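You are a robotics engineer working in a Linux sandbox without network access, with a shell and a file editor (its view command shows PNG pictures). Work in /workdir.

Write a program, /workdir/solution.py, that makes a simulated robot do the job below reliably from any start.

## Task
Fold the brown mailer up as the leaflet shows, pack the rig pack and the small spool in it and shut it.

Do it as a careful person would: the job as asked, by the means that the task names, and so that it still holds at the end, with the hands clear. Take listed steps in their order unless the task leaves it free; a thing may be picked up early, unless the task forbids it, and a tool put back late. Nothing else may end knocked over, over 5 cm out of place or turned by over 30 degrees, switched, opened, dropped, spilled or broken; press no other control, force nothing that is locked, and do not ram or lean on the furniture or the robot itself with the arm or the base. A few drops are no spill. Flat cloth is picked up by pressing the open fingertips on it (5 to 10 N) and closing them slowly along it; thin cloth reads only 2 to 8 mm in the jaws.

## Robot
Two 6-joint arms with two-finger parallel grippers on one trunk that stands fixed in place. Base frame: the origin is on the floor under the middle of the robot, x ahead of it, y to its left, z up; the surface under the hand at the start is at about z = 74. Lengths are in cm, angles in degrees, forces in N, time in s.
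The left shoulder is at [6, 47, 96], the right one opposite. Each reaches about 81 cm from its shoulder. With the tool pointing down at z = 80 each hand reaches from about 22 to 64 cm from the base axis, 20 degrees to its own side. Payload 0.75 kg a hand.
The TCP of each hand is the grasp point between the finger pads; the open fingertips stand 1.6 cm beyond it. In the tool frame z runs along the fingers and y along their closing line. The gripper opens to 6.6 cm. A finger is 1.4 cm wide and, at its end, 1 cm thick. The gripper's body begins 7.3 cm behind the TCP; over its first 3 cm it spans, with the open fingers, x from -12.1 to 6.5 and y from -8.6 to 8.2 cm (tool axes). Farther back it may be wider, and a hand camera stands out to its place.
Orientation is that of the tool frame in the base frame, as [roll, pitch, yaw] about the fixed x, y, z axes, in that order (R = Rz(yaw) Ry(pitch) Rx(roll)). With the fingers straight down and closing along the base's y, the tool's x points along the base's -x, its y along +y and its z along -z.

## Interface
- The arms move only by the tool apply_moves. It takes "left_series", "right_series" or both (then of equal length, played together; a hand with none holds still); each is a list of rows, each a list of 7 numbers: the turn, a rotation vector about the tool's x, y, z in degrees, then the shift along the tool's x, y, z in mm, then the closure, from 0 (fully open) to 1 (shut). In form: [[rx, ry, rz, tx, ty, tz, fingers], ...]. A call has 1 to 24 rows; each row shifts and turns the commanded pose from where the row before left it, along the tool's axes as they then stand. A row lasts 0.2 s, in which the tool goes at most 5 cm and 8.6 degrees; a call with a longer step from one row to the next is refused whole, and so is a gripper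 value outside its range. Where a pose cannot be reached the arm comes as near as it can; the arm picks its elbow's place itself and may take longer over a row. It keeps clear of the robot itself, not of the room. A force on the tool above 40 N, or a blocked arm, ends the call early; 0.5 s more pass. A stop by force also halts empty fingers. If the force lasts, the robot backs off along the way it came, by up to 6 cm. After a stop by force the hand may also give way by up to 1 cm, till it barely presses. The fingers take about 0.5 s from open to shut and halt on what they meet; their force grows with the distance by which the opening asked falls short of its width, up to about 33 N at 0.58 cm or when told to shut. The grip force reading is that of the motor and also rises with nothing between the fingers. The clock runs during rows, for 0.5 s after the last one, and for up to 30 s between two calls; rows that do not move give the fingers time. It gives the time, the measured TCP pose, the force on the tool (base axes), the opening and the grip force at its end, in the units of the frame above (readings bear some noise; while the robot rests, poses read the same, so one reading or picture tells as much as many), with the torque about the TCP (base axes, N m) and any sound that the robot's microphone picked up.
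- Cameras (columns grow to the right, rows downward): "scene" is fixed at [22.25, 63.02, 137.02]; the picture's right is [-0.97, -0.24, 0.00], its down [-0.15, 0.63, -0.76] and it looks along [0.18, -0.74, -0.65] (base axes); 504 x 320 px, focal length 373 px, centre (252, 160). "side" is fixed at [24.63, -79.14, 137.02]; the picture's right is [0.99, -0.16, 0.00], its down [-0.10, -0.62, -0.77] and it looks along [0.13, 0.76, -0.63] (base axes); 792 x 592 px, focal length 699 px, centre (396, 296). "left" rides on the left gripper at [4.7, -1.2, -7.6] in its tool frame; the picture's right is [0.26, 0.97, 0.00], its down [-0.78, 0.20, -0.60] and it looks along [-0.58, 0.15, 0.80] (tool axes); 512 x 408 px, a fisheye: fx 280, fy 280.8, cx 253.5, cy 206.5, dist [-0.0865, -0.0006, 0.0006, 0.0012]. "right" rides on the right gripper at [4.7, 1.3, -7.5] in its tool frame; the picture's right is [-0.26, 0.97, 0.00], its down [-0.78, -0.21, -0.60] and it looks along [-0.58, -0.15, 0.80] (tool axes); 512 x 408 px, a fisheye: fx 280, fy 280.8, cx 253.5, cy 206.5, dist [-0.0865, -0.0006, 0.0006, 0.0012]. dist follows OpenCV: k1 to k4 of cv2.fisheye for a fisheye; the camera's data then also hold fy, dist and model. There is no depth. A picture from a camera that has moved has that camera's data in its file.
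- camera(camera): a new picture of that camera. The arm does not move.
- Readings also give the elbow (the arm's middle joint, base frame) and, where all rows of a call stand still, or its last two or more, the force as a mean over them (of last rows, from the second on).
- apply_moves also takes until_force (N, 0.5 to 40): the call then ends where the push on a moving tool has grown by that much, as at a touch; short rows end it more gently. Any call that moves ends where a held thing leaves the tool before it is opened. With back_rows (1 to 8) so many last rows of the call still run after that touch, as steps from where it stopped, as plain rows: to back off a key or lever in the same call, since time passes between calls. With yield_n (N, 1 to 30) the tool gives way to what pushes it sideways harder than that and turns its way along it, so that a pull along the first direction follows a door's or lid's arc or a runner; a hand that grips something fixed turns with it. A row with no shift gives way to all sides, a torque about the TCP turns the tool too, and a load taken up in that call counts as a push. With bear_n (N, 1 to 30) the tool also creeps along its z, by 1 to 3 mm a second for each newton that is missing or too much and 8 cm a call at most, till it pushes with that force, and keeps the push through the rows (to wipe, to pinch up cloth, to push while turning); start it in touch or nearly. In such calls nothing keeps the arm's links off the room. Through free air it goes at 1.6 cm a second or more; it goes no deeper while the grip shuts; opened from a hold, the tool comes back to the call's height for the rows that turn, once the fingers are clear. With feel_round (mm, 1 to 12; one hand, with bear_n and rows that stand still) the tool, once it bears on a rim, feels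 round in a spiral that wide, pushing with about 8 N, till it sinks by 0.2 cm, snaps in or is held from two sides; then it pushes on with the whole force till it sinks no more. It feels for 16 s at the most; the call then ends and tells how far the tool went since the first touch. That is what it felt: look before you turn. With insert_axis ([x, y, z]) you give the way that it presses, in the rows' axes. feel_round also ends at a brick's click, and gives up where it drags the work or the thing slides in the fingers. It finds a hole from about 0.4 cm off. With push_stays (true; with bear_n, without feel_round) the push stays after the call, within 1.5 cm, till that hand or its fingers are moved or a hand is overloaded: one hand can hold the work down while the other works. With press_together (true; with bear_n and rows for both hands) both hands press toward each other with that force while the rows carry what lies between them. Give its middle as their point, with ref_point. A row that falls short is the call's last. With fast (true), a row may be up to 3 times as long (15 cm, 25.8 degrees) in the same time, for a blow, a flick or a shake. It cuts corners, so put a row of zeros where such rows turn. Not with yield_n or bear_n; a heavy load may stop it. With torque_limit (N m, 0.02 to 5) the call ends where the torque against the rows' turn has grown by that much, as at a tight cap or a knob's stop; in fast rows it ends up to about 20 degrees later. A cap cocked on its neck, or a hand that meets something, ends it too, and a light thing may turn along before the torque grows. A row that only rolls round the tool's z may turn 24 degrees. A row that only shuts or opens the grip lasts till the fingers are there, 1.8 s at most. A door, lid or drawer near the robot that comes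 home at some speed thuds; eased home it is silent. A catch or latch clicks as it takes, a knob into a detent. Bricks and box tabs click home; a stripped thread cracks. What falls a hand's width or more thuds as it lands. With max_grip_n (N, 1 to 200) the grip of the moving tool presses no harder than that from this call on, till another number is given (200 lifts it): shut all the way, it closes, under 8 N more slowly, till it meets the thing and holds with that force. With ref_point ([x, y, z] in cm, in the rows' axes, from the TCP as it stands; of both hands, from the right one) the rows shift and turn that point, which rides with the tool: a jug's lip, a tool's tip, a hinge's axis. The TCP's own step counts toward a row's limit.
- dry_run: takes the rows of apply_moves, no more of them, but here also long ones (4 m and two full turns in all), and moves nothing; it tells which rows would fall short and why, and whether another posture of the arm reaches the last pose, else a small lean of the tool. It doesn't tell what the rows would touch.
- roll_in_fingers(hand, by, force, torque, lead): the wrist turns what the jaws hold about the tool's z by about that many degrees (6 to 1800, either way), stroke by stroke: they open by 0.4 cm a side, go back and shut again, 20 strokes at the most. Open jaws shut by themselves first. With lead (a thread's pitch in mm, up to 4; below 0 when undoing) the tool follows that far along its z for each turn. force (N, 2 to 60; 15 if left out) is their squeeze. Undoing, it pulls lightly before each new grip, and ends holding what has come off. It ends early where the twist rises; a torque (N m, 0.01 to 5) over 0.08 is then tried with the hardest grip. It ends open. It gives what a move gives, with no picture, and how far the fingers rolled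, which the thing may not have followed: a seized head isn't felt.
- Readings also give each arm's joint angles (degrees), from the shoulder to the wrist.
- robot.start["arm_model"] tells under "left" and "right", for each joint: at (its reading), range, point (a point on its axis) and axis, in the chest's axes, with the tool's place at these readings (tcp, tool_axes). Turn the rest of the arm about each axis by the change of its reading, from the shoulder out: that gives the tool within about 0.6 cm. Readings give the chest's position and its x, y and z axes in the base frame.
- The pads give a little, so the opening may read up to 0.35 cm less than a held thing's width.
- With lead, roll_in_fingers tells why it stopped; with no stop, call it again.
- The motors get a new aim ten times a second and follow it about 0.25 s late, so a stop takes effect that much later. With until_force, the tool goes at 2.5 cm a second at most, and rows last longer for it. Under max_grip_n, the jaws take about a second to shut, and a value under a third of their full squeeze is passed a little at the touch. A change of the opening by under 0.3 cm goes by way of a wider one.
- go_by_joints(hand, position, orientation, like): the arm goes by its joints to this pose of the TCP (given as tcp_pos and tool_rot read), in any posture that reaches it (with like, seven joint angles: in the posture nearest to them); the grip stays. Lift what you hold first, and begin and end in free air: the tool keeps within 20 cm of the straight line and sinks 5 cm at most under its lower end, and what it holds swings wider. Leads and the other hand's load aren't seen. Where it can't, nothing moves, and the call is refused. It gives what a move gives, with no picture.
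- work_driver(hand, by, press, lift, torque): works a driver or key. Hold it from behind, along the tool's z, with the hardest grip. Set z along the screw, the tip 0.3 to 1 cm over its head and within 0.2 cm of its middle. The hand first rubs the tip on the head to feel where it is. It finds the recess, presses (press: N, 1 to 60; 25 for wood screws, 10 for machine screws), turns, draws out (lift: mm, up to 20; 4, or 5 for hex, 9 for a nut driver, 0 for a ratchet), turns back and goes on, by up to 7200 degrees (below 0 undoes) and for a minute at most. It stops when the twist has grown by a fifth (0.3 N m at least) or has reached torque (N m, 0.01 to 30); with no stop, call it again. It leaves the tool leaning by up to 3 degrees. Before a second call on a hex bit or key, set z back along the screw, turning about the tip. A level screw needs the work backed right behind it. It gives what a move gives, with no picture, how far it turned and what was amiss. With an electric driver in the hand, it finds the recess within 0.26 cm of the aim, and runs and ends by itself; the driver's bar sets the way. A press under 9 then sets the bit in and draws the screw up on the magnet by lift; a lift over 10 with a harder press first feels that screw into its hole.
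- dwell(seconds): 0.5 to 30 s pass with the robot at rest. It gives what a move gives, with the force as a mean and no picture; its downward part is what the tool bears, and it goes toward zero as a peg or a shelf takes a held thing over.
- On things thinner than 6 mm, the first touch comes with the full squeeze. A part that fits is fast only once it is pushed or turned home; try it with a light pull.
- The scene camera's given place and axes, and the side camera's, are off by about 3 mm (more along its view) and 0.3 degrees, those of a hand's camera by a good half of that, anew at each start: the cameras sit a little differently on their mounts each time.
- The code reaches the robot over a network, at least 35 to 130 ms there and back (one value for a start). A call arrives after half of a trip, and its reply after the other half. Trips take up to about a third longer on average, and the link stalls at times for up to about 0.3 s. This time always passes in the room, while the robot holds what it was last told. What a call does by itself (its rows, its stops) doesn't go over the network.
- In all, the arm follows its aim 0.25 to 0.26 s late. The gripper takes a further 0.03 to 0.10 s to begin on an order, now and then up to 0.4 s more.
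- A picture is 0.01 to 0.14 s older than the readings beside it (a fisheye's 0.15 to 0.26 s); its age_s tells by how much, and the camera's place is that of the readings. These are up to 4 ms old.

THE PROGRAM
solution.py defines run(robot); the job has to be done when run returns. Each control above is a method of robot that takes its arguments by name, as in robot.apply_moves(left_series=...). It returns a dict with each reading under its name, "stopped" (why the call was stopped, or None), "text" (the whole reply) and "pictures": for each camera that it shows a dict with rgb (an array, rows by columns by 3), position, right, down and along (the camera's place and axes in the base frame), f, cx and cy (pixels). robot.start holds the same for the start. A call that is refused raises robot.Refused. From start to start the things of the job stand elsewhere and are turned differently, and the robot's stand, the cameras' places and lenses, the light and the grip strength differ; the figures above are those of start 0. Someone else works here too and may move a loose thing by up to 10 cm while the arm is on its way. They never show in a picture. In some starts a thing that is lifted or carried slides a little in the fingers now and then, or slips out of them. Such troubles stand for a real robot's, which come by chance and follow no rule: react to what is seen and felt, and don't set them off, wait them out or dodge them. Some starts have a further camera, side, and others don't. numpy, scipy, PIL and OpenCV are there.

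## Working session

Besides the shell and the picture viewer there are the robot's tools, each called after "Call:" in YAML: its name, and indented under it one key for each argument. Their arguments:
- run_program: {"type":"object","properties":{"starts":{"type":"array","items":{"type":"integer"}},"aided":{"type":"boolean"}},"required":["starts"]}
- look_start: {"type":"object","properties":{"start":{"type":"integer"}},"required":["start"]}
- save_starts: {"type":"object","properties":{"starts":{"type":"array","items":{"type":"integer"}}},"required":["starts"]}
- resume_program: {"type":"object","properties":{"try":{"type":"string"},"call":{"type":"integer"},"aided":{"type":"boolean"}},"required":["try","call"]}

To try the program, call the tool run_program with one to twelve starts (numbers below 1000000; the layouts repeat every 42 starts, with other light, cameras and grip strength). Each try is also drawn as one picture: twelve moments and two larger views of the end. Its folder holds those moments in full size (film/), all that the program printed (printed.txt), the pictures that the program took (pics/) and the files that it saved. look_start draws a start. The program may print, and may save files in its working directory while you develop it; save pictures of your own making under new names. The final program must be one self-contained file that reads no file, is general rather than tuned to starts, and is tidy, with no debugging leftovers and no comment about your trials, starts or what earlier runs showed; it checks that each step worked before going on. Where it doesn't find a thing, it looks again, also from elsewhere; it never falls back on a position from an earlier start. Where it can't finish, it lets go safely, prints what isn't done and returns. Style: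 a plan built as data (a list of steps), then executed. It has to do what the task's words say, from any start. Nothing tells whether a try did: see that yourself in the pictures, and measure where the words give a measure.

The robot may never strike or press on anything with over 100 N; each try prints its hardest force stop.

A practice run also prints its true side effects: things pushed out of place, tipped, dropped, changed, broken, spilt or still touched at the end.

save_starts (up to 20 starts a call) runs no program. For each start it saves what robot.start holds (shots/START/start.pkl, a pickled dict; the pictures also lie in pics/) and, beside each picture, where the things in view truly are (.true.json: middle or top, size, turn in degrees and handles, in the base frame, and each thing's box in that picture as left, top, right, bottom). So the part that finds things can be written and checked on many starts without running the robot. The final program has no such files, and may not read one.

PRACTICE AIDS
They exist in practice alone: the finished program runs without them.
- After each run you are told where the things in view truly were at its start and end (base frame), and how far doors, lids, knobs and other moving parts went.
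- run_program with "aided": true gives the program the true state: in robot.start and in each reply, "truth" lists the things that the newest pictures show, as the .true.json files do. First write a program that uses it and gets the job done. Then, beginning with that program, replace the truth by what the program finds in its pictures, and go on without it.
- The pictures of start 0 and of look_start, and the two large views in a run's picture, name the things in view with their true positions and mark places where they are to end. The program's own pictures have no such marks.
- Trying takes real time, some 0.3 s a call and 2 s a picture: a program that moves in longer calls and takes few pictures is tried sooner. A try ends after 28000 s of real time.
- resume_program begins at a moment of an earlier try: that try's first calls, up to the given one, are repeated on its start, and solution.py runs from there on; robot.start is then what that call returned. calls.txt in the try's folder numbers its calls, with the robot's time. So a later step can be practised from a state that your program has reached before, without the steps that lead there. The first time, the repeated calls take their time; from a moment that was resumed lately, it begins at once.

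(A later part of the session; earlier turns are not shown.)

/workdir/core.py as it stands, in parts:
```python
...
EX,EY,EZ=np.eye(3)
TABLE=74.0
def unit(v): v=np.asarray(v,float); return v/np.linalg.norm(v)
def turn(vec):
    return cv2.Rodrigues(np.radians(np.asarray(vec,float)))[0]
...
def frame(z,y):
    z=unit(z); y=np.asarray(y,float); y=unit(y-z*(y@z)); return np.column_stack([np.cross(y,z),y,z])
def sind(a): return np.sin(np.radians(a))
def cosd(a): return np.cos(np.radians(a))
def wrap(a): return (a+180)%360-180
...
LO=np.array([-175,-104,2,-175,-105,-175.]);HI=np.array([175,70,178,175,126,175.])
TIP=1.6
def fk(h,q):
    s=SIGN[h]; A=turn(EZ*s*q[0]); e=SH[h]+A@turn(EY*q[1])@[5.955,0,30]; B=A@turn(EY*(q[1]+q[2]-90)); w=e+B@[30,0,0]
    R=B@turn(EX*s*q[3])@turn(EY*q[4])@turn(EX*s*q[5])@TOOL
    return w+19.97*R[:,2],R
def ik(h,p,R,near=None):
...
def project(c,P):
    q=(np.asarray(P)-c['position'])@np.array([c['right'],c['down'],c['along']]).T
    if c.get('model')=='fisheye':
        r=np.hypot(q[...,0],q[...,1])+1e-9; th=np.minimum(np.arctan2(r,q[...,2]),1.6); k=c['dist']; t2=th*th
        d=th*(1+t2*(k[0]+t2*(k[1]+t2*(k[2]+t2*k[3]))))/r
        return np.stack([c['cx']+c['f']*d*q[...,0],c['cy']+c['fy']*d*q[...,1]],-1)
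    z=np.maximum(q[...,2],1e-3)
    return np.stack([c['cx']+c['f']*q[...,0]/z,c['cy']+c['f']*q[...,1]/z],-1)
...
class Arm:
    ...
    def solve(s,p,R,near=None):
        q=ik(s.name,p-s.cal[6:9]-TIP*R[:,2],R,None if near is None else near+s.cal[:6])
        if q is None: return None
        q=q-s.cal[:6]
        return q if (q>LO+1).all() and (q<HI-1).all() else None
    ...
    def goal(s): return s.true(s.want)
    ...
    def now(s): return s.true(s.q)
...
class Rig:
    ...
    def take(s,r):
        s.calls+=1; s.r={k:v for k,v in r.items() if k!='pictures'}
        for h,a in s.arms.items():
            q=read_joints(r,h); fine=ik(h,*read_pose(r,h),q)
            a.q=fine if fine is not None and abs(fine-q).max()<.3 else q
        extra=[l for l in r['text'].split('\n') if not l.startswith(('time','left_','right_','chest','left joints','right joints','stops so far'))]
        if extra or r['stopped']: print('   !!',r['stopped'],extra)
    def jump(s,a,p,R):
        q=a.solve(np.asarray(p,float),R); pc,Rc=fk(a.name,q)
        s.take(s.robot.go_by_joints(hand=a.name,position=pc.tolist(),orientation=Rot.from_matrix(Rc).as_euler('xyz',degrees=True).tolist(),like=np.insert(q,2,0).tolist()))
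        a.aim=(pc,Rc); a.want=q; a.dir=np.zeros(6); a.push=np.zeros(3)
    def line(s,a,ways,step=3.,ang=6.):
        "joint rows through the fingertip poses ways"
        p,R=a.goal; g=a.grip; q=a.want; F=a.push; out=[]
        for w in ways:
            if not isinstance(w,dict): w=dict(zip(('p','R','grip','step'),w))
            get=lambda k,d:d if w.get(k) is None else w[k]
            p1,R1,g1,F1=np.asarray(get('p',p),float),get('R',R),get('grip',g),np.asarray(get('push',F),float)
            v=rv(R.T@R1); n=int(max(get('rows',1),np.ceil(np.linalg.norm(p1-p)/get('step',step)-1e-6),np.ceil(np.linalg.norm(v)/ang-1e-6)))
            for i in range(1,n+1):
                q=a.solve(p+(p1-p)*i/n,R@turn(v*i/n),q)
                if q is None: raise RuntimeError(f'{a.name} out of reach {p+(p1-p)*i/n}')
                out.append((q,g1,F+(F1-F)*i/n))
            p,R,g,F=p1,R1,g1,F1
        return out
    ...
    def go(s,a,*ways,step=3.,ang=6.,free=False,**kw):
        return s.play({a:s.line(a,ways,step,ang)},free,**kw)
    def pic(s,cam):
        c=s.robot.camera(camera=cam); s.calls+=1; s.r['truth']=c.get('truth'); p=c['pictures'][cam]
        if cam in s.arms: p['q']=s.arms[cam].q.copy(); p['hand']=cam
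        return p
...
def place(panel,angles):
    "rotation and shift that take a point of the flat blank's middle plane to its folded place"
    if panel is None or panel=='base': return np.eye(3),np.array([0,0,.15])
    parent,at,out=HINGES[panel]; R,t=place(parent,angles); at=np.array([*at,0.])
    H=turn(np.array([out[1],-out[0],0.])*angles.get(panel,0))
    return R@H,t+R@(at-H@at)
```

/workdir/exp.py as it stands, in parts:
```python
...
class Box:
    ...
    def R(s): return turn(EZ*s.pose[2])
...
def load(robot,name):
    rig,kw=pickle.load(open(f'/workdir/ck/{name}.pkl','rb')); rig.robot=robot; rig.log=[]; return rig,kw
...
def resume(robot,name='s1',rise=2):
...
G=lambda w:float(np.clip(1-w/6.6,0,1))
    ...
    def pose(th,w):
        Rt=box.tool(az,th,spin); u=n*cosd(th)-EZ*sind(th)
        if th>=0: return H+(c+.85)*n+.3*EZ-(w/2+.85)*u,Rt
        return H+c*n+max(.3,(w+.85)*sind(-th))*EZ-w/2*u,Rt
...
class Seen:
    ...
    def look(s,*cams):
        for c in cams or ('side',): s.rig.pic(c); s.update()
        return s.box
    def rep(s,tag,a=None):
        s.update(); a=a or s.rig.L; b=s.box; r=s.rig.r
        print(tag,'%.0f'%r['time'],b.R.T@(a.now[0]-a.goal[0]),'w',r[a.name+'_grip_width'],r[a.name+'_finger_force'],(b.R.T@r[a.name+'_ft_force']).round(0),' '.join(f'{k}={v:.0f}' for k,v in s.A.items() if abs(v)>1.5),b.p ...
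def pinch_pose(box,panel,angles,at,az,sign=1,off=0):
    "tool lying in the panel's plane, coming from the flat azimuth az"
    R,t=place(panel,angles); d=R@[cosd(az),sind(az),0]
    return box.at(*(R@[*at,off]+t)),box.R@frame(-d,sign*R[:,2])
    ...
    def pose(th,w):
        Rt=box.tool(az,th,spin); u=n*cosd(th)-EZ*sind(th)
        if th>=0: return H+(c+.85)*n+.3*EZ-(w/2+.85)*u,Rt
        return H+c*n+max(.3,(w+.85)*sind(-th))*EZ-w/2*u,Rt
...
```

View /workdir/view/a.png

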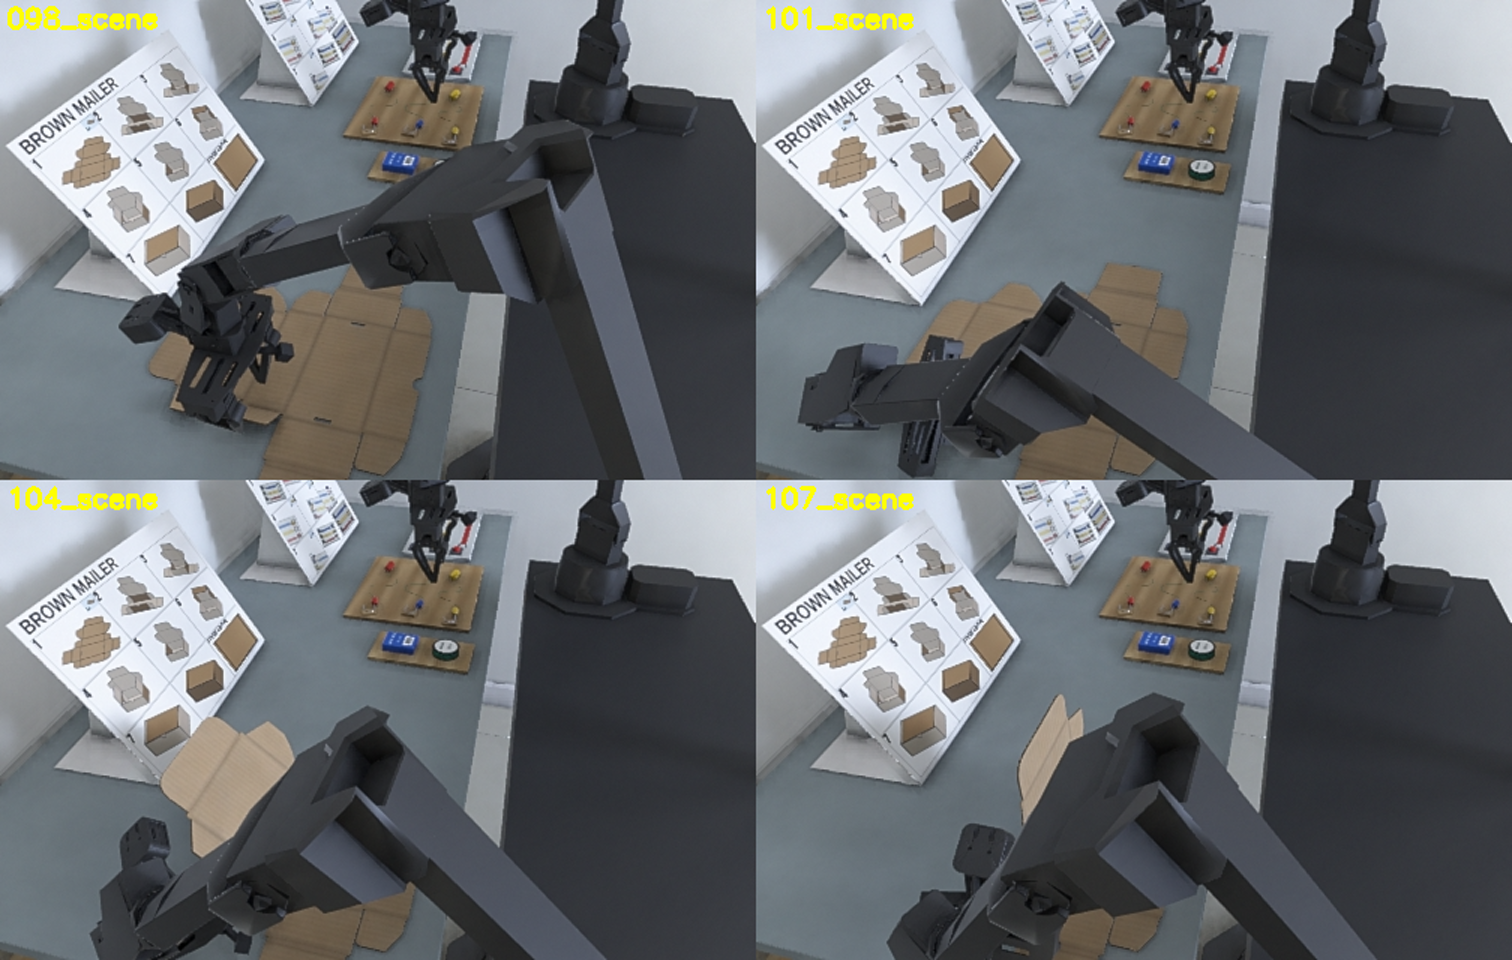

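```bash
cd /workdir; tail -16 runs/036_start0/calls.txt; python3 - <<'E'
import re
s=open('core.py').read()
s=s.replace("""    def jump(s,a,p,R):
        q=a.solve(np.asarray(p,float),R); pc""","""    def jump(s,a,p,R,flip=None):
        flip=a.want[4]<0 if flip is None else flip
        q=ik(a.name,np.asarray(p,float)-TIP*R[:,2],R); q=np.r_[q[:3],wrap(q[3]+180),-q[4],wrap(q[5]+180)] if flip else q
        q=a.solve(np.asarray(p,float),R,q); pc""")
open('core.py','w').write(s)
E
cat > solution.py <<'E'
import sys; sys.path.insert(0,'/workdir')
from exp import *
def run(robot):
    rig=resume(robot); L,R=rig.L,rig.R
    S=Seen(rig); box=S.look('scene','side'); e=S.A['bearL']
    e0=max(e,50); at=(-10.3,8.4)
    P=lambda th,e,**k:pinch_pose(box,'bearL',dict(back=th,bearL=e),at,145,-1)
    p,Rt=P(0,e0)
    rig.go(L,(L.goal[0]+8*EZ,))
    rig.jump(L,[40,36,98],Rt,True); print(L.q)
    rig.go(L,(p-5*Rt[:,2],Rt,G(2.6)),(p,Rt),free=True); S.rep('fork'); print(L.q)
    rig.go(L,dict(grip=1,rows=4)); S.rep('pinch')
    for lo,hi in((0,90),(90,115),(115,130),(130,135)):
        rig.go(L,*[P(th,e0*max(0,1-th/85)) for th in np.arange(lo+5,hi+1,5)]); S.look('scene','side'); S.rep(f'roll {hi}')
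        if rig.r['stopped']: return
    rig.take(robot.dwell(seconds=3))
    rig.go(L,*[P(th,0) for th in (120,110,100,90,80)]); S.rep('back')
    rig.go(L,dict(grip=G(2.5),rows=3)); p,Rt=L.goal; rig.go(L,(p-6*Rt[:,2],)); S.look('scene','side'); S.rep('end')
E
```

```text
71 108.8 s apply_moves
72 109.9 s apply_moves
73 112.3 s apply_moves
74 114.8 s apply_moves
75 115.9 s apply_moves
76 116.0 s camera
77 116.2 s camera
78 119.0 s apply_moves
79 119.2 s camera
80 120.7 s apply_moves
81 123.1 s apply_moves
82 123.3 s camera
83 123.4 s camera
84 125.9 s apply_moves
85 126.0 s camera
86 126.2 s camera
```

Call:
resume_program:
  try: "036_start0"
  call: 77
  aided: true

```text
start 0: the program crashed; ended at 120 s after 5 calls; force stops 0; side effects: none; picture: runs/037_start0/film.png
truly, at the start (base frame, cm): brown mailer middle [35.6, 3.3, 74.1], turned -72.0 degrees; rig pack middle [41.0, -31.7, 75.7], turned -92.0 degrees; brown mailer inside top [36.0, 3.5, 74.3], turned -72.0 degrees; small spool middle [31.7, -31.4, 75.7], turned -92.0 degrees; brown mailer back wall middle [43.3, 5.8, 74.1], turned to -0.0 degrees (shut 90.0, open 0.0); brown mailer front wall middle [28.0, 0.9, 74.1], turned to 0.0 degrees (shut 90.0, open 0.0); brown mailer left outer wall middle [32.1, 14.5, 74.1], turned to -0.0 degrees (shut 90.0, open 0.0); blue beaded hook middle [41.2, -47.6, 75.6], turned -96.0 degrees; brown mailer left back ear middle [39.9, 16.0, 74.1], turned to 0.0 degrees (shut 90.0, open 0.0); brown mailer left front ear middle [24.8, 11.2, 74.1], turned to -0.0 degrees (shut 90.0, open 0.0); red beaded hook middle [50.9, -46.2, 75.6], turned -76.0 degrees; brown mailer left wall top middle [31.1, 17.6, 74.1], turned to -0.0 degrees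 (shut 90.0, open 0.0); yellow beaded hook middle [32.7, -45.8, 75.6], turned -82.0 degrees; brown mailer right outer wall middle [39.2, -7.9, 74.1], turned to -0.0 degrees (shut 90.0, open 0.0); order board middle [36.5, -31.6, 74.4], turned -92.0 degrees; brown mailer right back ear middle [46.4, -4.5, 74.1], turned to 0.0 degrees (shut 90.0, open 0.0)
truly, at the end (base frame, cm): brown mailer middle [38.5, 19.2, 74.2], turned -90.0 degrees; rig pack middle [41.0, -31.7, 75.7], turned -92.0 degrees; brown mailer inside top [38.9, 19.2, 74.3], turned -90.0 degrees; small spool middle [31.7, -31.4, 75.7], turned -92.0 degrees; brown mailer left back ear middle [46.4, 29.3, 75.7], turned to 42.5 degrees (shut 90.0, open 0.0); brown mailer left lid wing middle [54.5, 28.8, 75.0], turned to 23.3 degrees (shut 90.0, open 0.0); brown mailer left outer wall middle [38.5, 31.0, 74.2], turned to 0.1 degrees (shut 90.0, open 0.0); brown mailer left wall top middle [38.5, 34.2, 74.2], turned to -0.0 degrees (shut 90.0, open 0.0); brown mailer left inner wall middle [38.5, 37.4, 74.2], turned to 0.0 degrees (shut 90.0, open 0.0); brown mailer back wall middle [46.5, 19.2, 74.1], turned to 0.0 degrees (shut 90.0, open 0.0); brown mailer lid middle [54.4, 19.2, 74.2], turned to 0.1 degrees (shut 90.0, open 0.0); brown mailer left front ear middle [30.6, 30.0, 74.2], turned to 0.0 degrees (shut 90.0, open 0.0); brown mailer tuck flap middle [61.9, 19.1, 74.2], turned to 0.3 degrees (shut 90.0, open 0.0); brown mailer front wall middle [30.5, 19.2, 74.2], turned to 0.2 degrees (shut 90.0, open 0.0); order board middle [36.5, -31.6, 74.4], turned -92.0 degrees; brown mailer right back ear middle [46.3, 8.5, 74.2], turned to 0.4 degrees (shut 90.0, open 0.0)
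truly, parts that move: brown mailer back wall turns from 90 (shut) to 0 (open) degrees: -0 at the start, -0.2 to -0 on the way, 0 at the end; brown mailer front wall turns from 90 (shut) to 0 (open) degrees: 0 at the start, 0 to 0.2 on the way, 0.2 at the end; brown mailer left outer wall turns from 90 (shut) to 0 (open) degrees: -0 at the start, -0 to 0.2 on the way, 0.1 at the end; brown mailer left back ear turns from 90 (shut) to 0 (open) degrees: 0 at the start, 0 to 87.4 on the way, 42.5 at the end; brown mailer left front ear turns from 90 (shut) to 0 (open) degrees: -0 at the start, -0 to -0 on the way, 0 at the end; brown mailer left wall top turns from 90 (shut) to 0 (open) degrees: -0 at the start, -0 to -0 on the way, -0 at the end; brown mailer right outer wall turns from 90 (shut) to 0 (open) degrees: -0 at the start, -0 to -0 on the way, -0 at the end; brown mailer right back ear turns from 90 (shut) to 0 (open) degrees: 0 at the start, 0 to 0.4 on the way, 0.4 at the end
Traceback (most recent call last):
  File "solution.py", line 10, in run
    rig.jump(L,[40,36,98],Rt,True); print(L.q)
    ~~~~~~~~^^^^^^^^^^^^^^^^^^^^^^
  File "/workdir/core.py", line 109, in jump
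    q=a.solve(np.asarray(p,float),R,q); pc,Rc=fk(a.name,q)
                                              ~~^^^^^^^^^^
  File "/workdir/core.py", line 24, in fk
    s=SIGN[h]; A=turn(EZ*s*q[0]); e=SH[h]+A@turn(EY*q[1])@[5.955,0,30]; B=A@turn(EY*(q[1]+q[2]-90)); w=e+B@[30,0,0]
                           ~^^^
TypeError: 'NoneType' object is not subscriptable
```

```bash
cd /workdir; python3 - <<'E'
s=open('core.py').read()
a=s.index("    def jump(s,a,p,R,flip=None):"); b=s.index("    def line(")
s=s[:a]+'''    def jump(s,a,p,R):
        s.jumpq(a,a.solve(np.asarray(p,float),R,a.want))
    def jumpq(s,a,q):
        pc,Rc=fk(a.name,q)
        s.take(s.robot.go_by_joints(hand=a.name,position=pc.tolist(),orientation=Rot.from_matrix(Rc).as_euler('xyz',degrees=True).tolist(),like=np.insert(q,2,0).tolist()))
        a.aim=(pc,Rc); a.want=q; a.dir=np.zeros(6); a.push=np.zeros(3)
'''+s[b:]
s+='''
def flipped(q): return np.r_[q[:3],wrap(q[3]+180),-q[4],wrap(q[5]+180)]
'''
open('core.py','w').write(s)
E
cat > solution.py <<'E'
import sys; sys.path.insert(0,'/workdir')
from exp import *
def run(robot):
    rig=resume(robot); L,R=rig.L,rig.R
    c=rig.pic('side'); out=[]
    for spin,g in ((90,1),(0,1),(0,0)):
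        Rt=turn(EZ*spin)@frame(-EZ,EX)
        rig.jump(R,[36,-40,96],Rt); rig.go(R,dict(grip=g,rows=3)); out.append((rig.pic('side'),R.now))
    pickle.dump(out,open('/workdir/ck/grip.pkl','wb'))
    rig.jump(R,[32,-38,100],frame(-EZ,EY))
    S=Seen(rig); box=S.look('scene','side'); e=S.A['bearL']
    e0=max(e,50); at=(-10.3,8.4)
    P=lambda th,e,**k:pinch_pose(box,'bearL',dict(back=th,bearL=e),at,145,-1)
    p,Rt=P(0,e0)
    rig.go(L,(L.goal[0]+12*EZ,))
    q=flipped(L.solve(p-5*Rt[:,2],Rt)); print(q)
    rig.jumpq(L,q+[-5,-35,25,0,10,0]); print(L.q,L.now[0])
    rig.jumpq(L,q+[0,-8,0,0,0,0]); print(L.q,L.now[0])
    rig.go(L,(p-5*Rt[:,2],Rt,G(2.6)),(p,Rt),free=True); S.rep('fork'); print(L.q)
    rig.go(L,dict(grip=1,rows=4)); S.rep('pinch')
    for lo,hi in((0,90),(90,115),(115,130),(130,135)):
        rig.go(L,*[P(th,e0*max(0,1-th/85)) for th in np.arange(lo+5,hi+1,5)]); S.look('scene','side'); S.rep(f'roll {hi}')
        if rig.r['stopped']: return
    rig.take(robot.dwell(seconds=3))
    rig.go(L,*[P(th,0) for th in (120,110,100,90,80)]); S.rep('back')
    rig.go(L,dict(grip=G(2.5),rows=3)); p,Rt=L.goal; rig.go(L,(p-6*Rt[:,2],)); S.look('scene','side'); S.rep('end')
E
```

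```text
(no output)
```

Call:
resume_program:
  try: "036_start0"
  call: 77
  aided: true

```text
start 0: the program crashed; ended at 137 s after 18 calls; force stops 0; side effects: none; picture: runs/038_start0/film.png
truly, at the start (base frame, cm): brown mailer middle [35.6, 3.3, 74.1], turned -72.0 degrees; rig pack middle [41.0, -31.7, 75.7], turned -92.0 degrees; brown mailer inside top [36.0, 3.5, 74.3], turned -72.0 degrees; small spool middle [31.7, -31.4, 75.7], turned -92.0 degrees; brown mailer back wall middle [43.3, 5.8, 74.1], turned to -0.0 degrees (shut 90.0, open 0.0); brown mailer front wall middle [28.0, 0.9, 74.1], turned to 0.0 degrees (shut 90.0, open 0.0); brown mailer left outer wall middle [32.1, 14.5, 74.1], turned to -0.0 degrees (shut 90.0, open 0.0); blue beaded hook middle [41.2, -47.6, 75.6], turned -96.0 degrees; brown mailer left back ear middle [39.9, 16.0, 74.1], turned to 0.0 degrees (shut 90.0, open 0.0); brown mailer left front ear middle [24.8, 11.2, 74.1], turned to -0.0 degrees (shut 90.0, open 0.0); red beaded hook middle [50.9, -46.2, 75.6], turned -76.0 degrees; brown mailer left wall top middle [31.1, 17.6, 74.1], turned to -0.0 degrees (shut 90.0, open 0.0); yellow beaded hook middle [32.7, -45.8, 75.6], turned -82.0 degrees; brown mailer right outer wall middle [39.2, -7.9, 74.1], turned to -0.0 degrees (shut 90.0, open 0.0); order board middle [36.5, -31.6, 74.4], turned -92.0 degrees; brown mailer right back ear middle [46.4, -4.5, 74.1], turned to 0.0 degrees (shut 90.0, open 0.0)
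truly, at the end (base frame, cm): brown mailer middle [38.5, 19.2, 74.2], turned -90.0 degrees; rig pack middle [41.0, -31.7, 75.7], turned -92.0 degrees; brown mailer inside top [38.9, 19.2, 74.3], turned -90.0 degrees; small spool middle [31.7, -31.4, 75.7], turned -92.0 degrees; brown mailer left lid wing middle [54.5, 28.8, 75.0], turned to 23.3 degrees (shut 90.0, open 0.0); brown mailer left back ear middle [46.4, 29.3, 75.7], turned to 42.5 degrees (shut 90.0, open 0.0); brown mailer lid middle [54.4, 19.2, 74.2], turned to 0.1 degrees (shut 90.0, open 0.0); brown mailer left outer wall middle [38.5, 31.0, 74.2], turned to 0.1 degrees (shut 90.0, open 0.0); brown mailer left wall top middle [38.5, 34.2, 74.2], turned to -0.0 degrees (shut 90.0, open 0.0); brown mailer back wall middle [46.5, 19.2, 74.1], turned to 0.0 degrees (shut 90.0, open 0.0); brown mailer left inner wall middle [38.5, 37.4, 74.2], turned to 0.0 degrees (shut 90.0, open 0.0); brown mailer tuck flap middle [61.9, 19.1, 74.2], turned to 0.3 degrees (shut 90.0, open 0.0); brown mailer left front ear middle [30.6, 30.0, 74.2], turned to 0.0 degrees (shut 90.0, open 0.0); brown mailer right lid wing middle [54.4, 9.4, 74.2], turned to 0.3 degrees (shut 90.0, open 0.0); yellow beaded hook middle [32.7, -45.8, 75.6], turned -82.0 degrees; brown mailer right back ear middle [46.3, 8.5, 74.2], turned to 0.4 degrees (shut 90.0, open 0.0)
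truly, parts that move: brown mailer back wall turns from 90 (shut) to 0 (open) degrees: -0 at the start, -0 to -0 on the way, 0 at the end; brown mailer front wall turns from 90 (shut) to 0 (open) degrees: 0 at the start, 0 to 0.2 on the way, 0.2 at the end; brown mailer left outer wall turns from 90 (shut) to 0 (open) degrees: -0 at the start, -0 to 0.1 on the way, 0.1 at the end; brown mailer left back ear turns from 90 (shut) to 0 (open) degrees: 0 at the start, 0 to 42.5 on the way, 42.5 at the end; brown mailer left front ear turns from 90 (shut) to 0 (open) degrees: -0 at the start, -0 to -0 on the way, 0 at the end; brown mailer left wall top turns from 90 (shut) to 0 (open) degrees: -0 at the start, -0 to -0 on the way, -0 at the end; brown mailer right outer wall turns from 90 (shut) to 0 (open) degrees: -0 at the start, -0 to -0 on the way, -0 at the end; brown mailer right back ear turns from 90 (shut) to 0 (open) degrees: 0 at the start, 0 to 0.4 on the way, 0.4 at the end
[   4.13   63.64   49.45 -142.98 -104.96  166.77]
[  -0.67   28.95   75.12 -143.15  -94.72  166.63] [48.01 34.94 95.58]
[   3.92   55.39   51.43 -143.16 -103.81  166.66] [51.02 31.64 84.7 ]
Traceback (most recent call last):
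  File "solution.py", line 19, in run
    rig.go(L,(p-5*Rt[:,2],Rt,G(2.6)),(p,Rt),free=True); S.rep('fork'); print(L.q)
    ~~~~~~^^^^^^^^^^^^^^^^^^^^^^^^^^^^^^^^^^^^^^^^^^^^
  File "/workdir/core.py", line 158, in go
    return s.play({a:s.line(a,ways,step,ang)},free,**kw)
                     ~~~~~~^^^^^^^^^^^^^^^^^
  File "/workdir/core.py", line 122, in line
    if q is None: raise RuntimeError(f'{a.name} out of reach {p+(p1-p)*i/n}')
                  ^^^^^^^^^^^^^^^^^^^^^^^^^^^^^^^^^^^^^^^^^^^^^^^^^^^^^^^^^^^
RuntimeError: left out of reach [50.82 31.47 83.14]
```

```bash
cd /workdir; python3 - <<'E'
from exp import *
out=pickle.load(open('ck/grip.pkl','rb')); tiles=[]
for c,(p,R) in out:
    # resample on the tool plane that faces the camera
    v=unit(c['position']-p); k=0 if abs(R[:,0]@v)<abs(R[:,1]@v) else 1
    S=22; us=np.arange(-14,14,1/S); zs=np.arange(-22,1.5,1/S)
    P=p+us[None,:,None]*R[:,k]+zs[:,None,None]*R[:,2]
    uv=project(c,P).astype(np.float32); im=cv2.remap(np.ascontiguousarray(c['rgb']),uv[...,0],uv[...,1],cv2.INTER_CUBIC)
    im=(255*(im/255.)**.6).astype(np.uint8)
    for u in range(-14,14,2): cv2.line(im,(int((u+14)*S),0),(int((u+14)*S),999),(255,0,0) if u==0 else (0,150,255)); cv2.putText(im,str(u),(int((u+14)*S),12),0,.4,(255,255,0))
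    for z in range(-22,2,2): cv2.line(im,(0,int((z+22)*S)),(999,int((z+22)*S)),(0,150,255)); cv2.putText(im,str(z),(0,int((z+22)*S)),0,.4,(255,255,0))
    print('xy'[k],v@R); tiles.append(im)
cv2.imwrite('view/a.png',np.hstack(tiles)[...,::-1])
E
```

```text
x [ 0.19 -0.68 -0.71]
y [-0.68 -0.2  -0.71]
y [-0.68 -0.19 -0.71]
```

View /workdir/view/a.png

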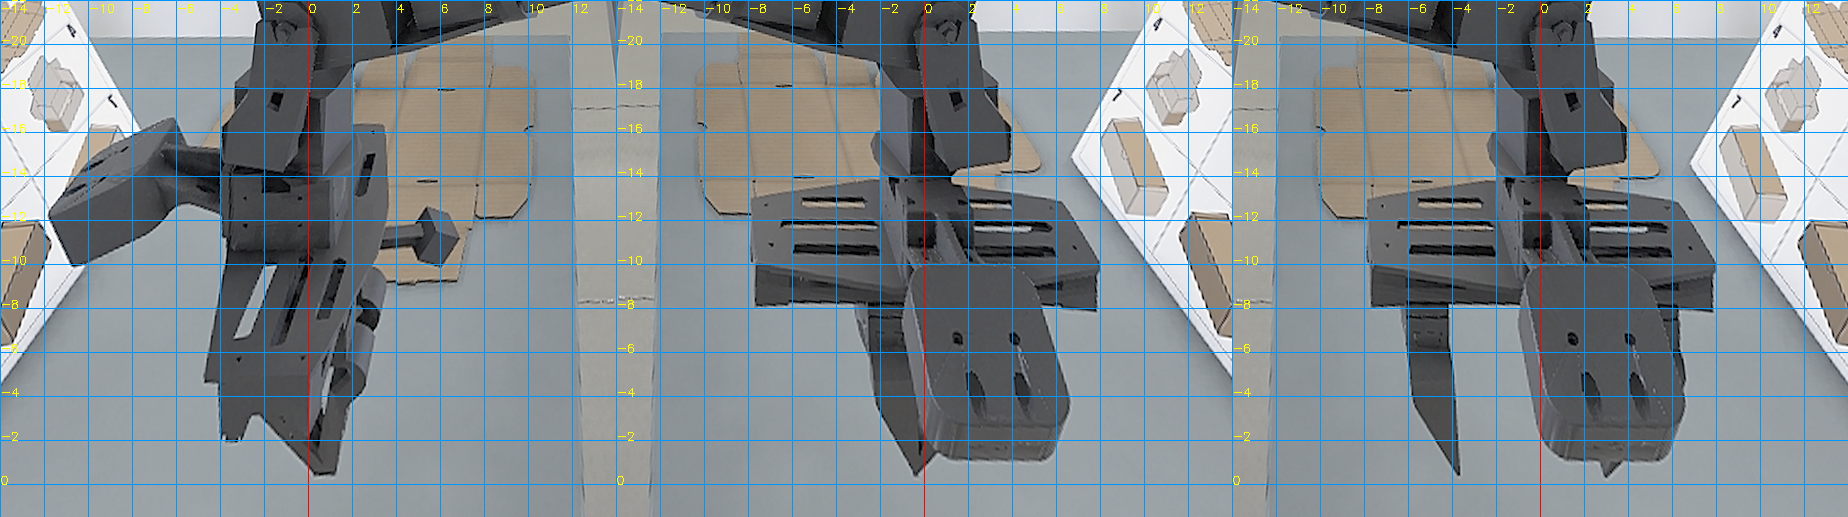

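```bash
cd /workdir
cat > geo.py <<'E'
from core import *
def mirrored(points): return [(-x,y) for x,y in points[::-1]]
def both_sides(points): return points+mirrored(points)
PANELS={'base':both_sides([(8.83,-5.15),(8.83,5.15)]),'front':both_sides([(8.55,-10.95),(8.55,-5.15)]),'back':both_sides([(8.55,5.15),(8.55,10.95)]),
        'lid':both_sides([(7.85,10.95),(7.85,20.96)]),'tuck':both_sides([(7.3,20.96),(7.3,24),(7.0,25.1),(6.2,25.9),(5.1,26.2)])}
EAR=[(8.5,5.5),(13.1,5.5),(13.3,6),(13.3,9.2),(10.8,10.65),(8.5,10.8)]
for name,points in {'bear':EAR,'fear':[(x,-y) for x,y in EAR[::-1]],'outer':[(8.83,-5.3),(14.62,-5.3),(14.62,5.3),(8.83,5.3)],
        'top':[(14.62,-4.95),(15.31,-4.95),(15.31,4.95),(14.62,4.95)],'inner':[(15.31,-4.92),(20.95,-4.6),(20.95,4.6),(15.31,4.92)],
        'wing':[(7.68,11.1),(9,11.55),(10.3,12.4),(11.5,13.7),(12.7,15.5),(12.7,18.65),(7.68,20.4)]}.items():
    PANELS[name+'R'],PANELS[name+'L']=points,mirrored(points)
PANELS={k:np.array(v,float) for k,v in PANELS.items()}
def sides(poly):
    t=np.roll(poly,-1,0)-poly; n=np.c_[t[:,1],-t[:,0]]/np.linalg.norm(t,axis=1)[:,None]
    return n,(n*poly).sum(1)
SIDES={k:sides(v) for k,v in PANELS.items()}
def shell(a,b,step=1.1):
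    "points on the skin of the solid between two rectangles (x0, x1, y0, y1, z)"
    a,b=np.array(a,float),np.array(b,float); n=int(abs(b[4]-a[4])/step)+2; out=[]
    for i in range(n):
        x0,x1,y0,y1,z=a+(b-a)*i/(n-1)
        xs,ys=np.linspace(x0,x1,int((x1-x0)/step)+2),np.linspace(y0,y1,int((y1-y0)/step)+2)
        out+=[(x,y,z) for x in xs for y in ys if i in(0,n-1) or x in(xs[0],xs[-1]) or y in(ys[0],ys[-1])]
    return np.array(out)
BODY=np.vstack([shell((-2,2,-7.6,7.6,-9.4),(-2,2,-7.6,7.6,-11.6)),shell((-3,3,-2.6,2.6,-11.6),(-3,3,-2.6,2.6,-24),1.6),shell((3.5,6.3,-2.3,2.3,-9),(3.5,6.6,-2.3,2.3,-12)),
    shell((-10.9,-10.2,-2.3,2.3,-10),(-12.1,-6,-2.3,2.3,-12.2)),shell((-12.1,-3,-2.3,2.3,-12.6),(-7,-3,-2.3,2.3,-16.3),1.5)])
FINGER=np.vstack([shell((-.67,.67,0,.85,0),(-2.4,2.4,0,2.2,-6.3),.9),shell((-2.4,2.4,0,2.3,-7),(-2.2,2.2,0,2.5,-9))])
def hand_points(p,R,grip,skip=-1):
    f=FINGER[FINGER[:,2]<-skip]+[0,3.3*(1-grip),0]
    return np.vstack([BODY,f,f*[1,-1,1]])@R.T+p
class Box:
    def __init__(s,pose,angles=None): s.pose=np.array(pose,float); s.angles=dict(angles or {}); s.R=turn(EZ*s.pose[2]); s.origin=np.array([*s.pose[:2],TABLE])
    def at(s,x,y,z): return s.R@[x,y,z]+s.origin
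    def local(s,p): return (p-s.origin)@s.R
    def folded(s,**angles): return Box(s.pose,{**s.angles,**angles})
    def panel(s,name):
        R,t=place(name,s.angles); return s.R@R,s.at(*t)
    def tool(s,az,tilt,spin):
        "hand leaning by tilt toward the mailer-frame azimuth az; spin = azimuth of tool y before the lean"
        return s.R@turn(np.array([-sind(az),cosd(az),0])*tilt)@frame(-EZ,[cosd(spin),sind(spin),0])
    def gaps(s,points,ignore=()):
        out={}
        for name,(n,d) in SIDES.items():
            if name not in ignore:
                R,t=s.panel(name); q=(points-t)@R
                out[name]=np.hypot(np.maximum((q[:,:2]@n.T-d).max(1),0),np.maximum(abs(q[:,2])-.15,0)).min()
        return out
    def pinch(s,panel,at,az,sign=1):
        "tool lying in the panel's plane, coming from the flat azimuth az"
        R,t=s.panel(panel); return R@[*at,0]+t,frame(-R@[cosd(az),sind(az),0],sign*R[:,2])
def gaps(box,p,R,grip,skip=-1,ignore=(),foot=99):
    P=hand_points(p,R,grip,skip); out=box.gaps(P,ignore)
    out['table']=P[:,2].min()-TABLE; out['robot']=np.maximum(P[:,0]-18.5,P[:,2]-84).min(); out['leaflet']=(foot+.25*(P[:,2]-TABLE)-P[:,0]).min()
    return out
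def worst(G):
    k=min(G,key=G.get); return round(float(G[k]),1),k
def joints(h,poses,flip=False):
    q=None; out=[]
    for p,R in poses:
        n=ik(h,p-TIP*R[:,2],R,q)
        if n is None: return None
        if q is None and flip: n=flipped(n)
        if q is not None: n=q+wrap(n-q)
        q=n; out.append(q)
    return np.array(out)
def margin(Q): return -99 if Q is None else min((Q-LO).min(),(HI-Q).min(),Q[:,2].min()-18)
E
cat > /tmp/s1.py <<'E'
import sys; sys.path.insert(0,'/workdir')
from geo import *
def path(pose,wall,sign,gam,e0,top=132,eend=0,at=(-10.3,8.8)):
    s=1 if wall=='back' else -1; ear='bearL' if s>0 else 'fearL'; out=[]
    for th in (0,10,25,45,65,85,100,115,top):
        e=e0*max(0,1-th/85)+eend*max(0,th-100)/(top-100)
        b=Box(pose,{'back':78,wall:th,ear:e}); out.append((b,*b.pinch(ear,(at[0],s*at[1]),180-s*gam,sign)))
    b,p,R=out[0]; out.insert(0,(b,p-4*R[:,2],R))
    return out
for wall in('back','front'):
  for sign in(-1,1):
    for gam in(35,40,45,50,55,60):
      for eend in (0,-12):
        P=path((45,20,-90),wall,sign,gam,55,eend=eend)
        G=[worst(gaps(b,p,R,1,4.5,('bearL' if wall=='back' else 'fearL',))) for b,p,R in P[1:]]
        print(wall,sign,gam,eend,G[0],min(G[1:-1]),G[-1])
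for wall,sign,gam in(('back',-1,45),('back',1,50),('front',1,40),('front',-1,50)):
  for flip in(0,1):
    print(wall,sign,gam,flip)
    for xy in((32,8),(32,20),(40,10),(40,20),(44,26)):
        print('  ',xy,[round(margin(joints('left',[x[1:] for x in path((*xy,yaw),wall,sign,gam,55)],flip))) for yaw in range(-135,-44,15)])
E
python3 /tmp/s1.py
```

```text
back -1 35 0 (1.9, 'table') (1.6, 'wingL') (0.6, 'table')
back -1 35 -12 (1.9, 'table') (1.6, 'wingL') (1.6, 'wingL')
back -1 40 0 (0.8, 'table') (1.2, 'wingL') (1.1, 'table')
back -1 40 -12 (0.8, 'table') (1.2, 'wingL') (1.2, 'wingL')
back -1 45 0 (-0.2, 'table') (0.6, 'wingL') (0.6, 'wingL')
back -1 45 -12 (-0.2, 'table') (0.6, 'wingL') (0.7, 'wingL')
back -1 50 0 (-1.3, 'table') (0.0, 'wingL') (0.0, 'wingL')
back -1 50 -12 (-1.3, 'table') (0.0, 'wingL') (0.1, 'wingL')
back -1 55 0 (-2.3, 'table') (0.0, 'tuck') (0.0, 'wingL')
back -1 55 -12 (-2.3, 'table') (0.0, 'tuck') (0.0, 'wingL')
back -1 60 0 (-3.3, 'table') (-0.2, 'table') (0.0, 'tuck')
back -1 60 -12 (-3.3, 'table') (-0.2, 'table') (0.0, 'tuck')
back 1 35 0 (2.6, 'table') (-0.4, 'table') (-1.0, 'table')
back 1 35 -12 (2.6, 'table') (0.2, 'table') (1.2, 'table')
back 1 40 0 (2.1, 'table') (0.7, 'table') (-0.1, 'table')
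back 1 40 -12 (2.1, 'table') (0.9, 'wingL') (0.9, 'wingL')
back 1 45 0 (1.6, 'table') (0.5, 'wingL') (0.5, 'wingL')
back 1 45 -12 (1.6, 'table') (0.4, 'wingL') (0.5, 'wingL')
back 1 50 0 (1.0, 'table') (0.0, 'wingL') (0.0, 'wingL')
back 1 50 -12 (1.0, 'table') (0.0, 'wingL') (0.1, 'wingL')
back 1 55 0 (0.3, 'table') (0.0, 'wingL') (0.0, 'wingL')
back 1 55 -12 (0.3, 'table') (0.0, 'wingL') (0.0, 'wingL')
back 1 60 0 (-0.5, 'table') (0.0, 'wingL') (0.0, 'wingL')
back 1 60 -12 (-0.5, 'table') (0.0, 'wingL') (0.0, 'wingL')
front -1 35 0 (2.6, 'table') (-0.4, 'table') (-1.0, 'table')
front -1 35 -12 (2.6, 'table') (0.2, 'table') (1.2, 'table')
front -1 40 0 (2.0, 'robot') (0.7, 'table') (-0.1, 'table')
front -1 40 -12 (2.0, 'robot') (1.4, 'table') (2.0, 'wingL')
front -1 45 0 (0.8, 'robot') (1.9, 'table') (0.5, 'wingL')
front -1 45 -12 (0.8, 'robot') (2.4, 'table') (1.3, 'wingL')
front -1 50 0 (-0.2, 'robot') (1.7, 'robot') (0.0, 'wingL')
front -1 50 -12 (-0.2, 'robot') (1.7, 'robot') (0.6, 'wingL')
front -1 55 0 (-1.3, 'robot') (0.7, 'robot') (0.0, 'wingL')
front -1 55 -12 (-1.3, 'robot') (0.7, 'robot') (0.0, 'wingL')
front -1 60 0 (-2.8, 'robot') (-0.4, 'robot') (0.0, 'wingL')
front -1 60 -12 (-2.8, 'robot') (-0.4, 'robot') (0.0, 'wingL')
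front 1 35 0 (0.6, 'robot') (1.3, 'robot') (0.0, 'wingL')
front 1 35 -12 (0.6, 'robot') (1.3, 'robot') (0.2, 'wingL')
front 1 40 0 (0.3, 'robot') (0.9, 'robot') (0.0, 'wingL')
front 1 40 -12 (0.3, 'robot') (0.9, 'robot') (0.0, 'wingL')
front 1 45 0 (-0.2, 'table') (0.6, 'robot') (0.0, 'wingL')
front 1 45 -12 (-0.2, 'table') (0.6, 'robot') (0.0, 'wingL')
front 1 50 0 (-1.3, 'table') (0.4, 'robot') (0.0, 'wingL')
front 1 50 -12 (-1.3, 'table') (0.4, 'robot') (0.0, 'wingL')
front 1 55 0 (-2.3, 'table') (0.4, 'robot') (0.0, 'lid')
front 1 55 -12 (-2.3, 'table') (0.4, 'robot') (0.0, 'lid')
front 1 60 0 (-3.3, 'table') (-0.4, 'robot') (0.0, 'lid')
front 1 60 -12 (-3.3, 'table') (-0.4, 'robot') (0.0, 'lid')
back -1 45 0
   (32, 8) [-99, -99, -99, -55, -3, 15, -7]
   (32, 20) [-99, -99, -48, -61, -64, -40, 1]
   (40, 10) [-99, -99, -99, -99, 7, 20, 11]
   (40, 20) [-99, -99, -99, -99, -57, -36, -17]
   (44, 26) [-99, -99, -99, -99, -52, -58, -38]
back -1 45 1
   (32, 8) [-99, -99, -99, -4, 0, 6, 15]
   (32, 20) [-99, -99, -15, 3, 10, 12, 10]
   (40, 10) [-99, -99, -99, -99, -236, -2, 5]
   (40, 20) [-99, -99, -99, -99, 1, 4, 9]
   (44, 26) [-99, -99, -99, -99, -10, 2, 5]
back 1 50 0
   (32, 8) [-99, -99, -99, -238, -26, 5, -5]
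   (32, 20) [-99, -99, -99, 7, 4, -35, -73]
   (40, 10) [-99, -99, -99, -99, -122, -4, 4]
   (40, 20) [-99, -99, -99, -99, -2, -18, -53]
   (44, 26) [-99, -99, -99, -99, -99, 0, 4]
back 1 50 1
   (32, 8) [-99, -99, -99, -58, -61, -5, 3]
   (32, 20) [-99, -99, -99, -63, -62, -15, 3]
   (40, 10) [-99, -99, -99, -99, -28, -4, 18]
   (40, 20) [-99, -99, -99, -99, -59, -58, -17]
   (44, 26) [-99, -99, -99, -99, -99, -60, -6]
front 1 40 0
   (32, 8) [-92, -89, -45, -56, -28, 4, -36]
   (32, 20) [-78, -78, -76, -94, -58, -13, -20]
   (40, 10) [-99, -97, -92, -29, 13, -13, -17]
   (40, 20) [-88, -86, -85, -97, -63, -35, 1]
   (44, 26) [-99, -87, -86, -84, -86, -60, -20]
front 1 40 1
   (32, 8) [-3, 14, 15, 23, 23, 11, 4]
   (32, 20) [0, 12, 2, 1, 7, 7, 9]
   (40, 10) [-99, 0, 15, 23, 28, 13, 3]
   (40, 20) [-21, -1, 13, 9, 15, 18, 17]
   (44, 26) [-99, -12, 4, 12, 9, 18, 18]
front -1 50 0
   (32, 8) [5, 8, -86, -45, -3, 9, 1]
   (32, 20) [14, 12, 2, -72, -123, -100, -68]
   (40, 10) [-99, 3, -81, -74, -29, -11, 1]
   (40, 20) [-5, 9, 12, -91, -51, -6, 11]
   (44, 26) [-99, 1, 13, 4, -77, -35, -18]
front -1 50 1
   (32, 8) [-93, -93, -93, -24, 19, 13, -9]
   (32, 20) [-79, -82, -82, -80, -74, 3, -3]
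   (40, 10) [-99, -99, -98, -96, 23, 0, 1]
   (40, 20) [-85, -87, -89, -89, -85, -6, 8]
   (44, 26) [-99, -86, -88, -89, -88, -15, -1]
```

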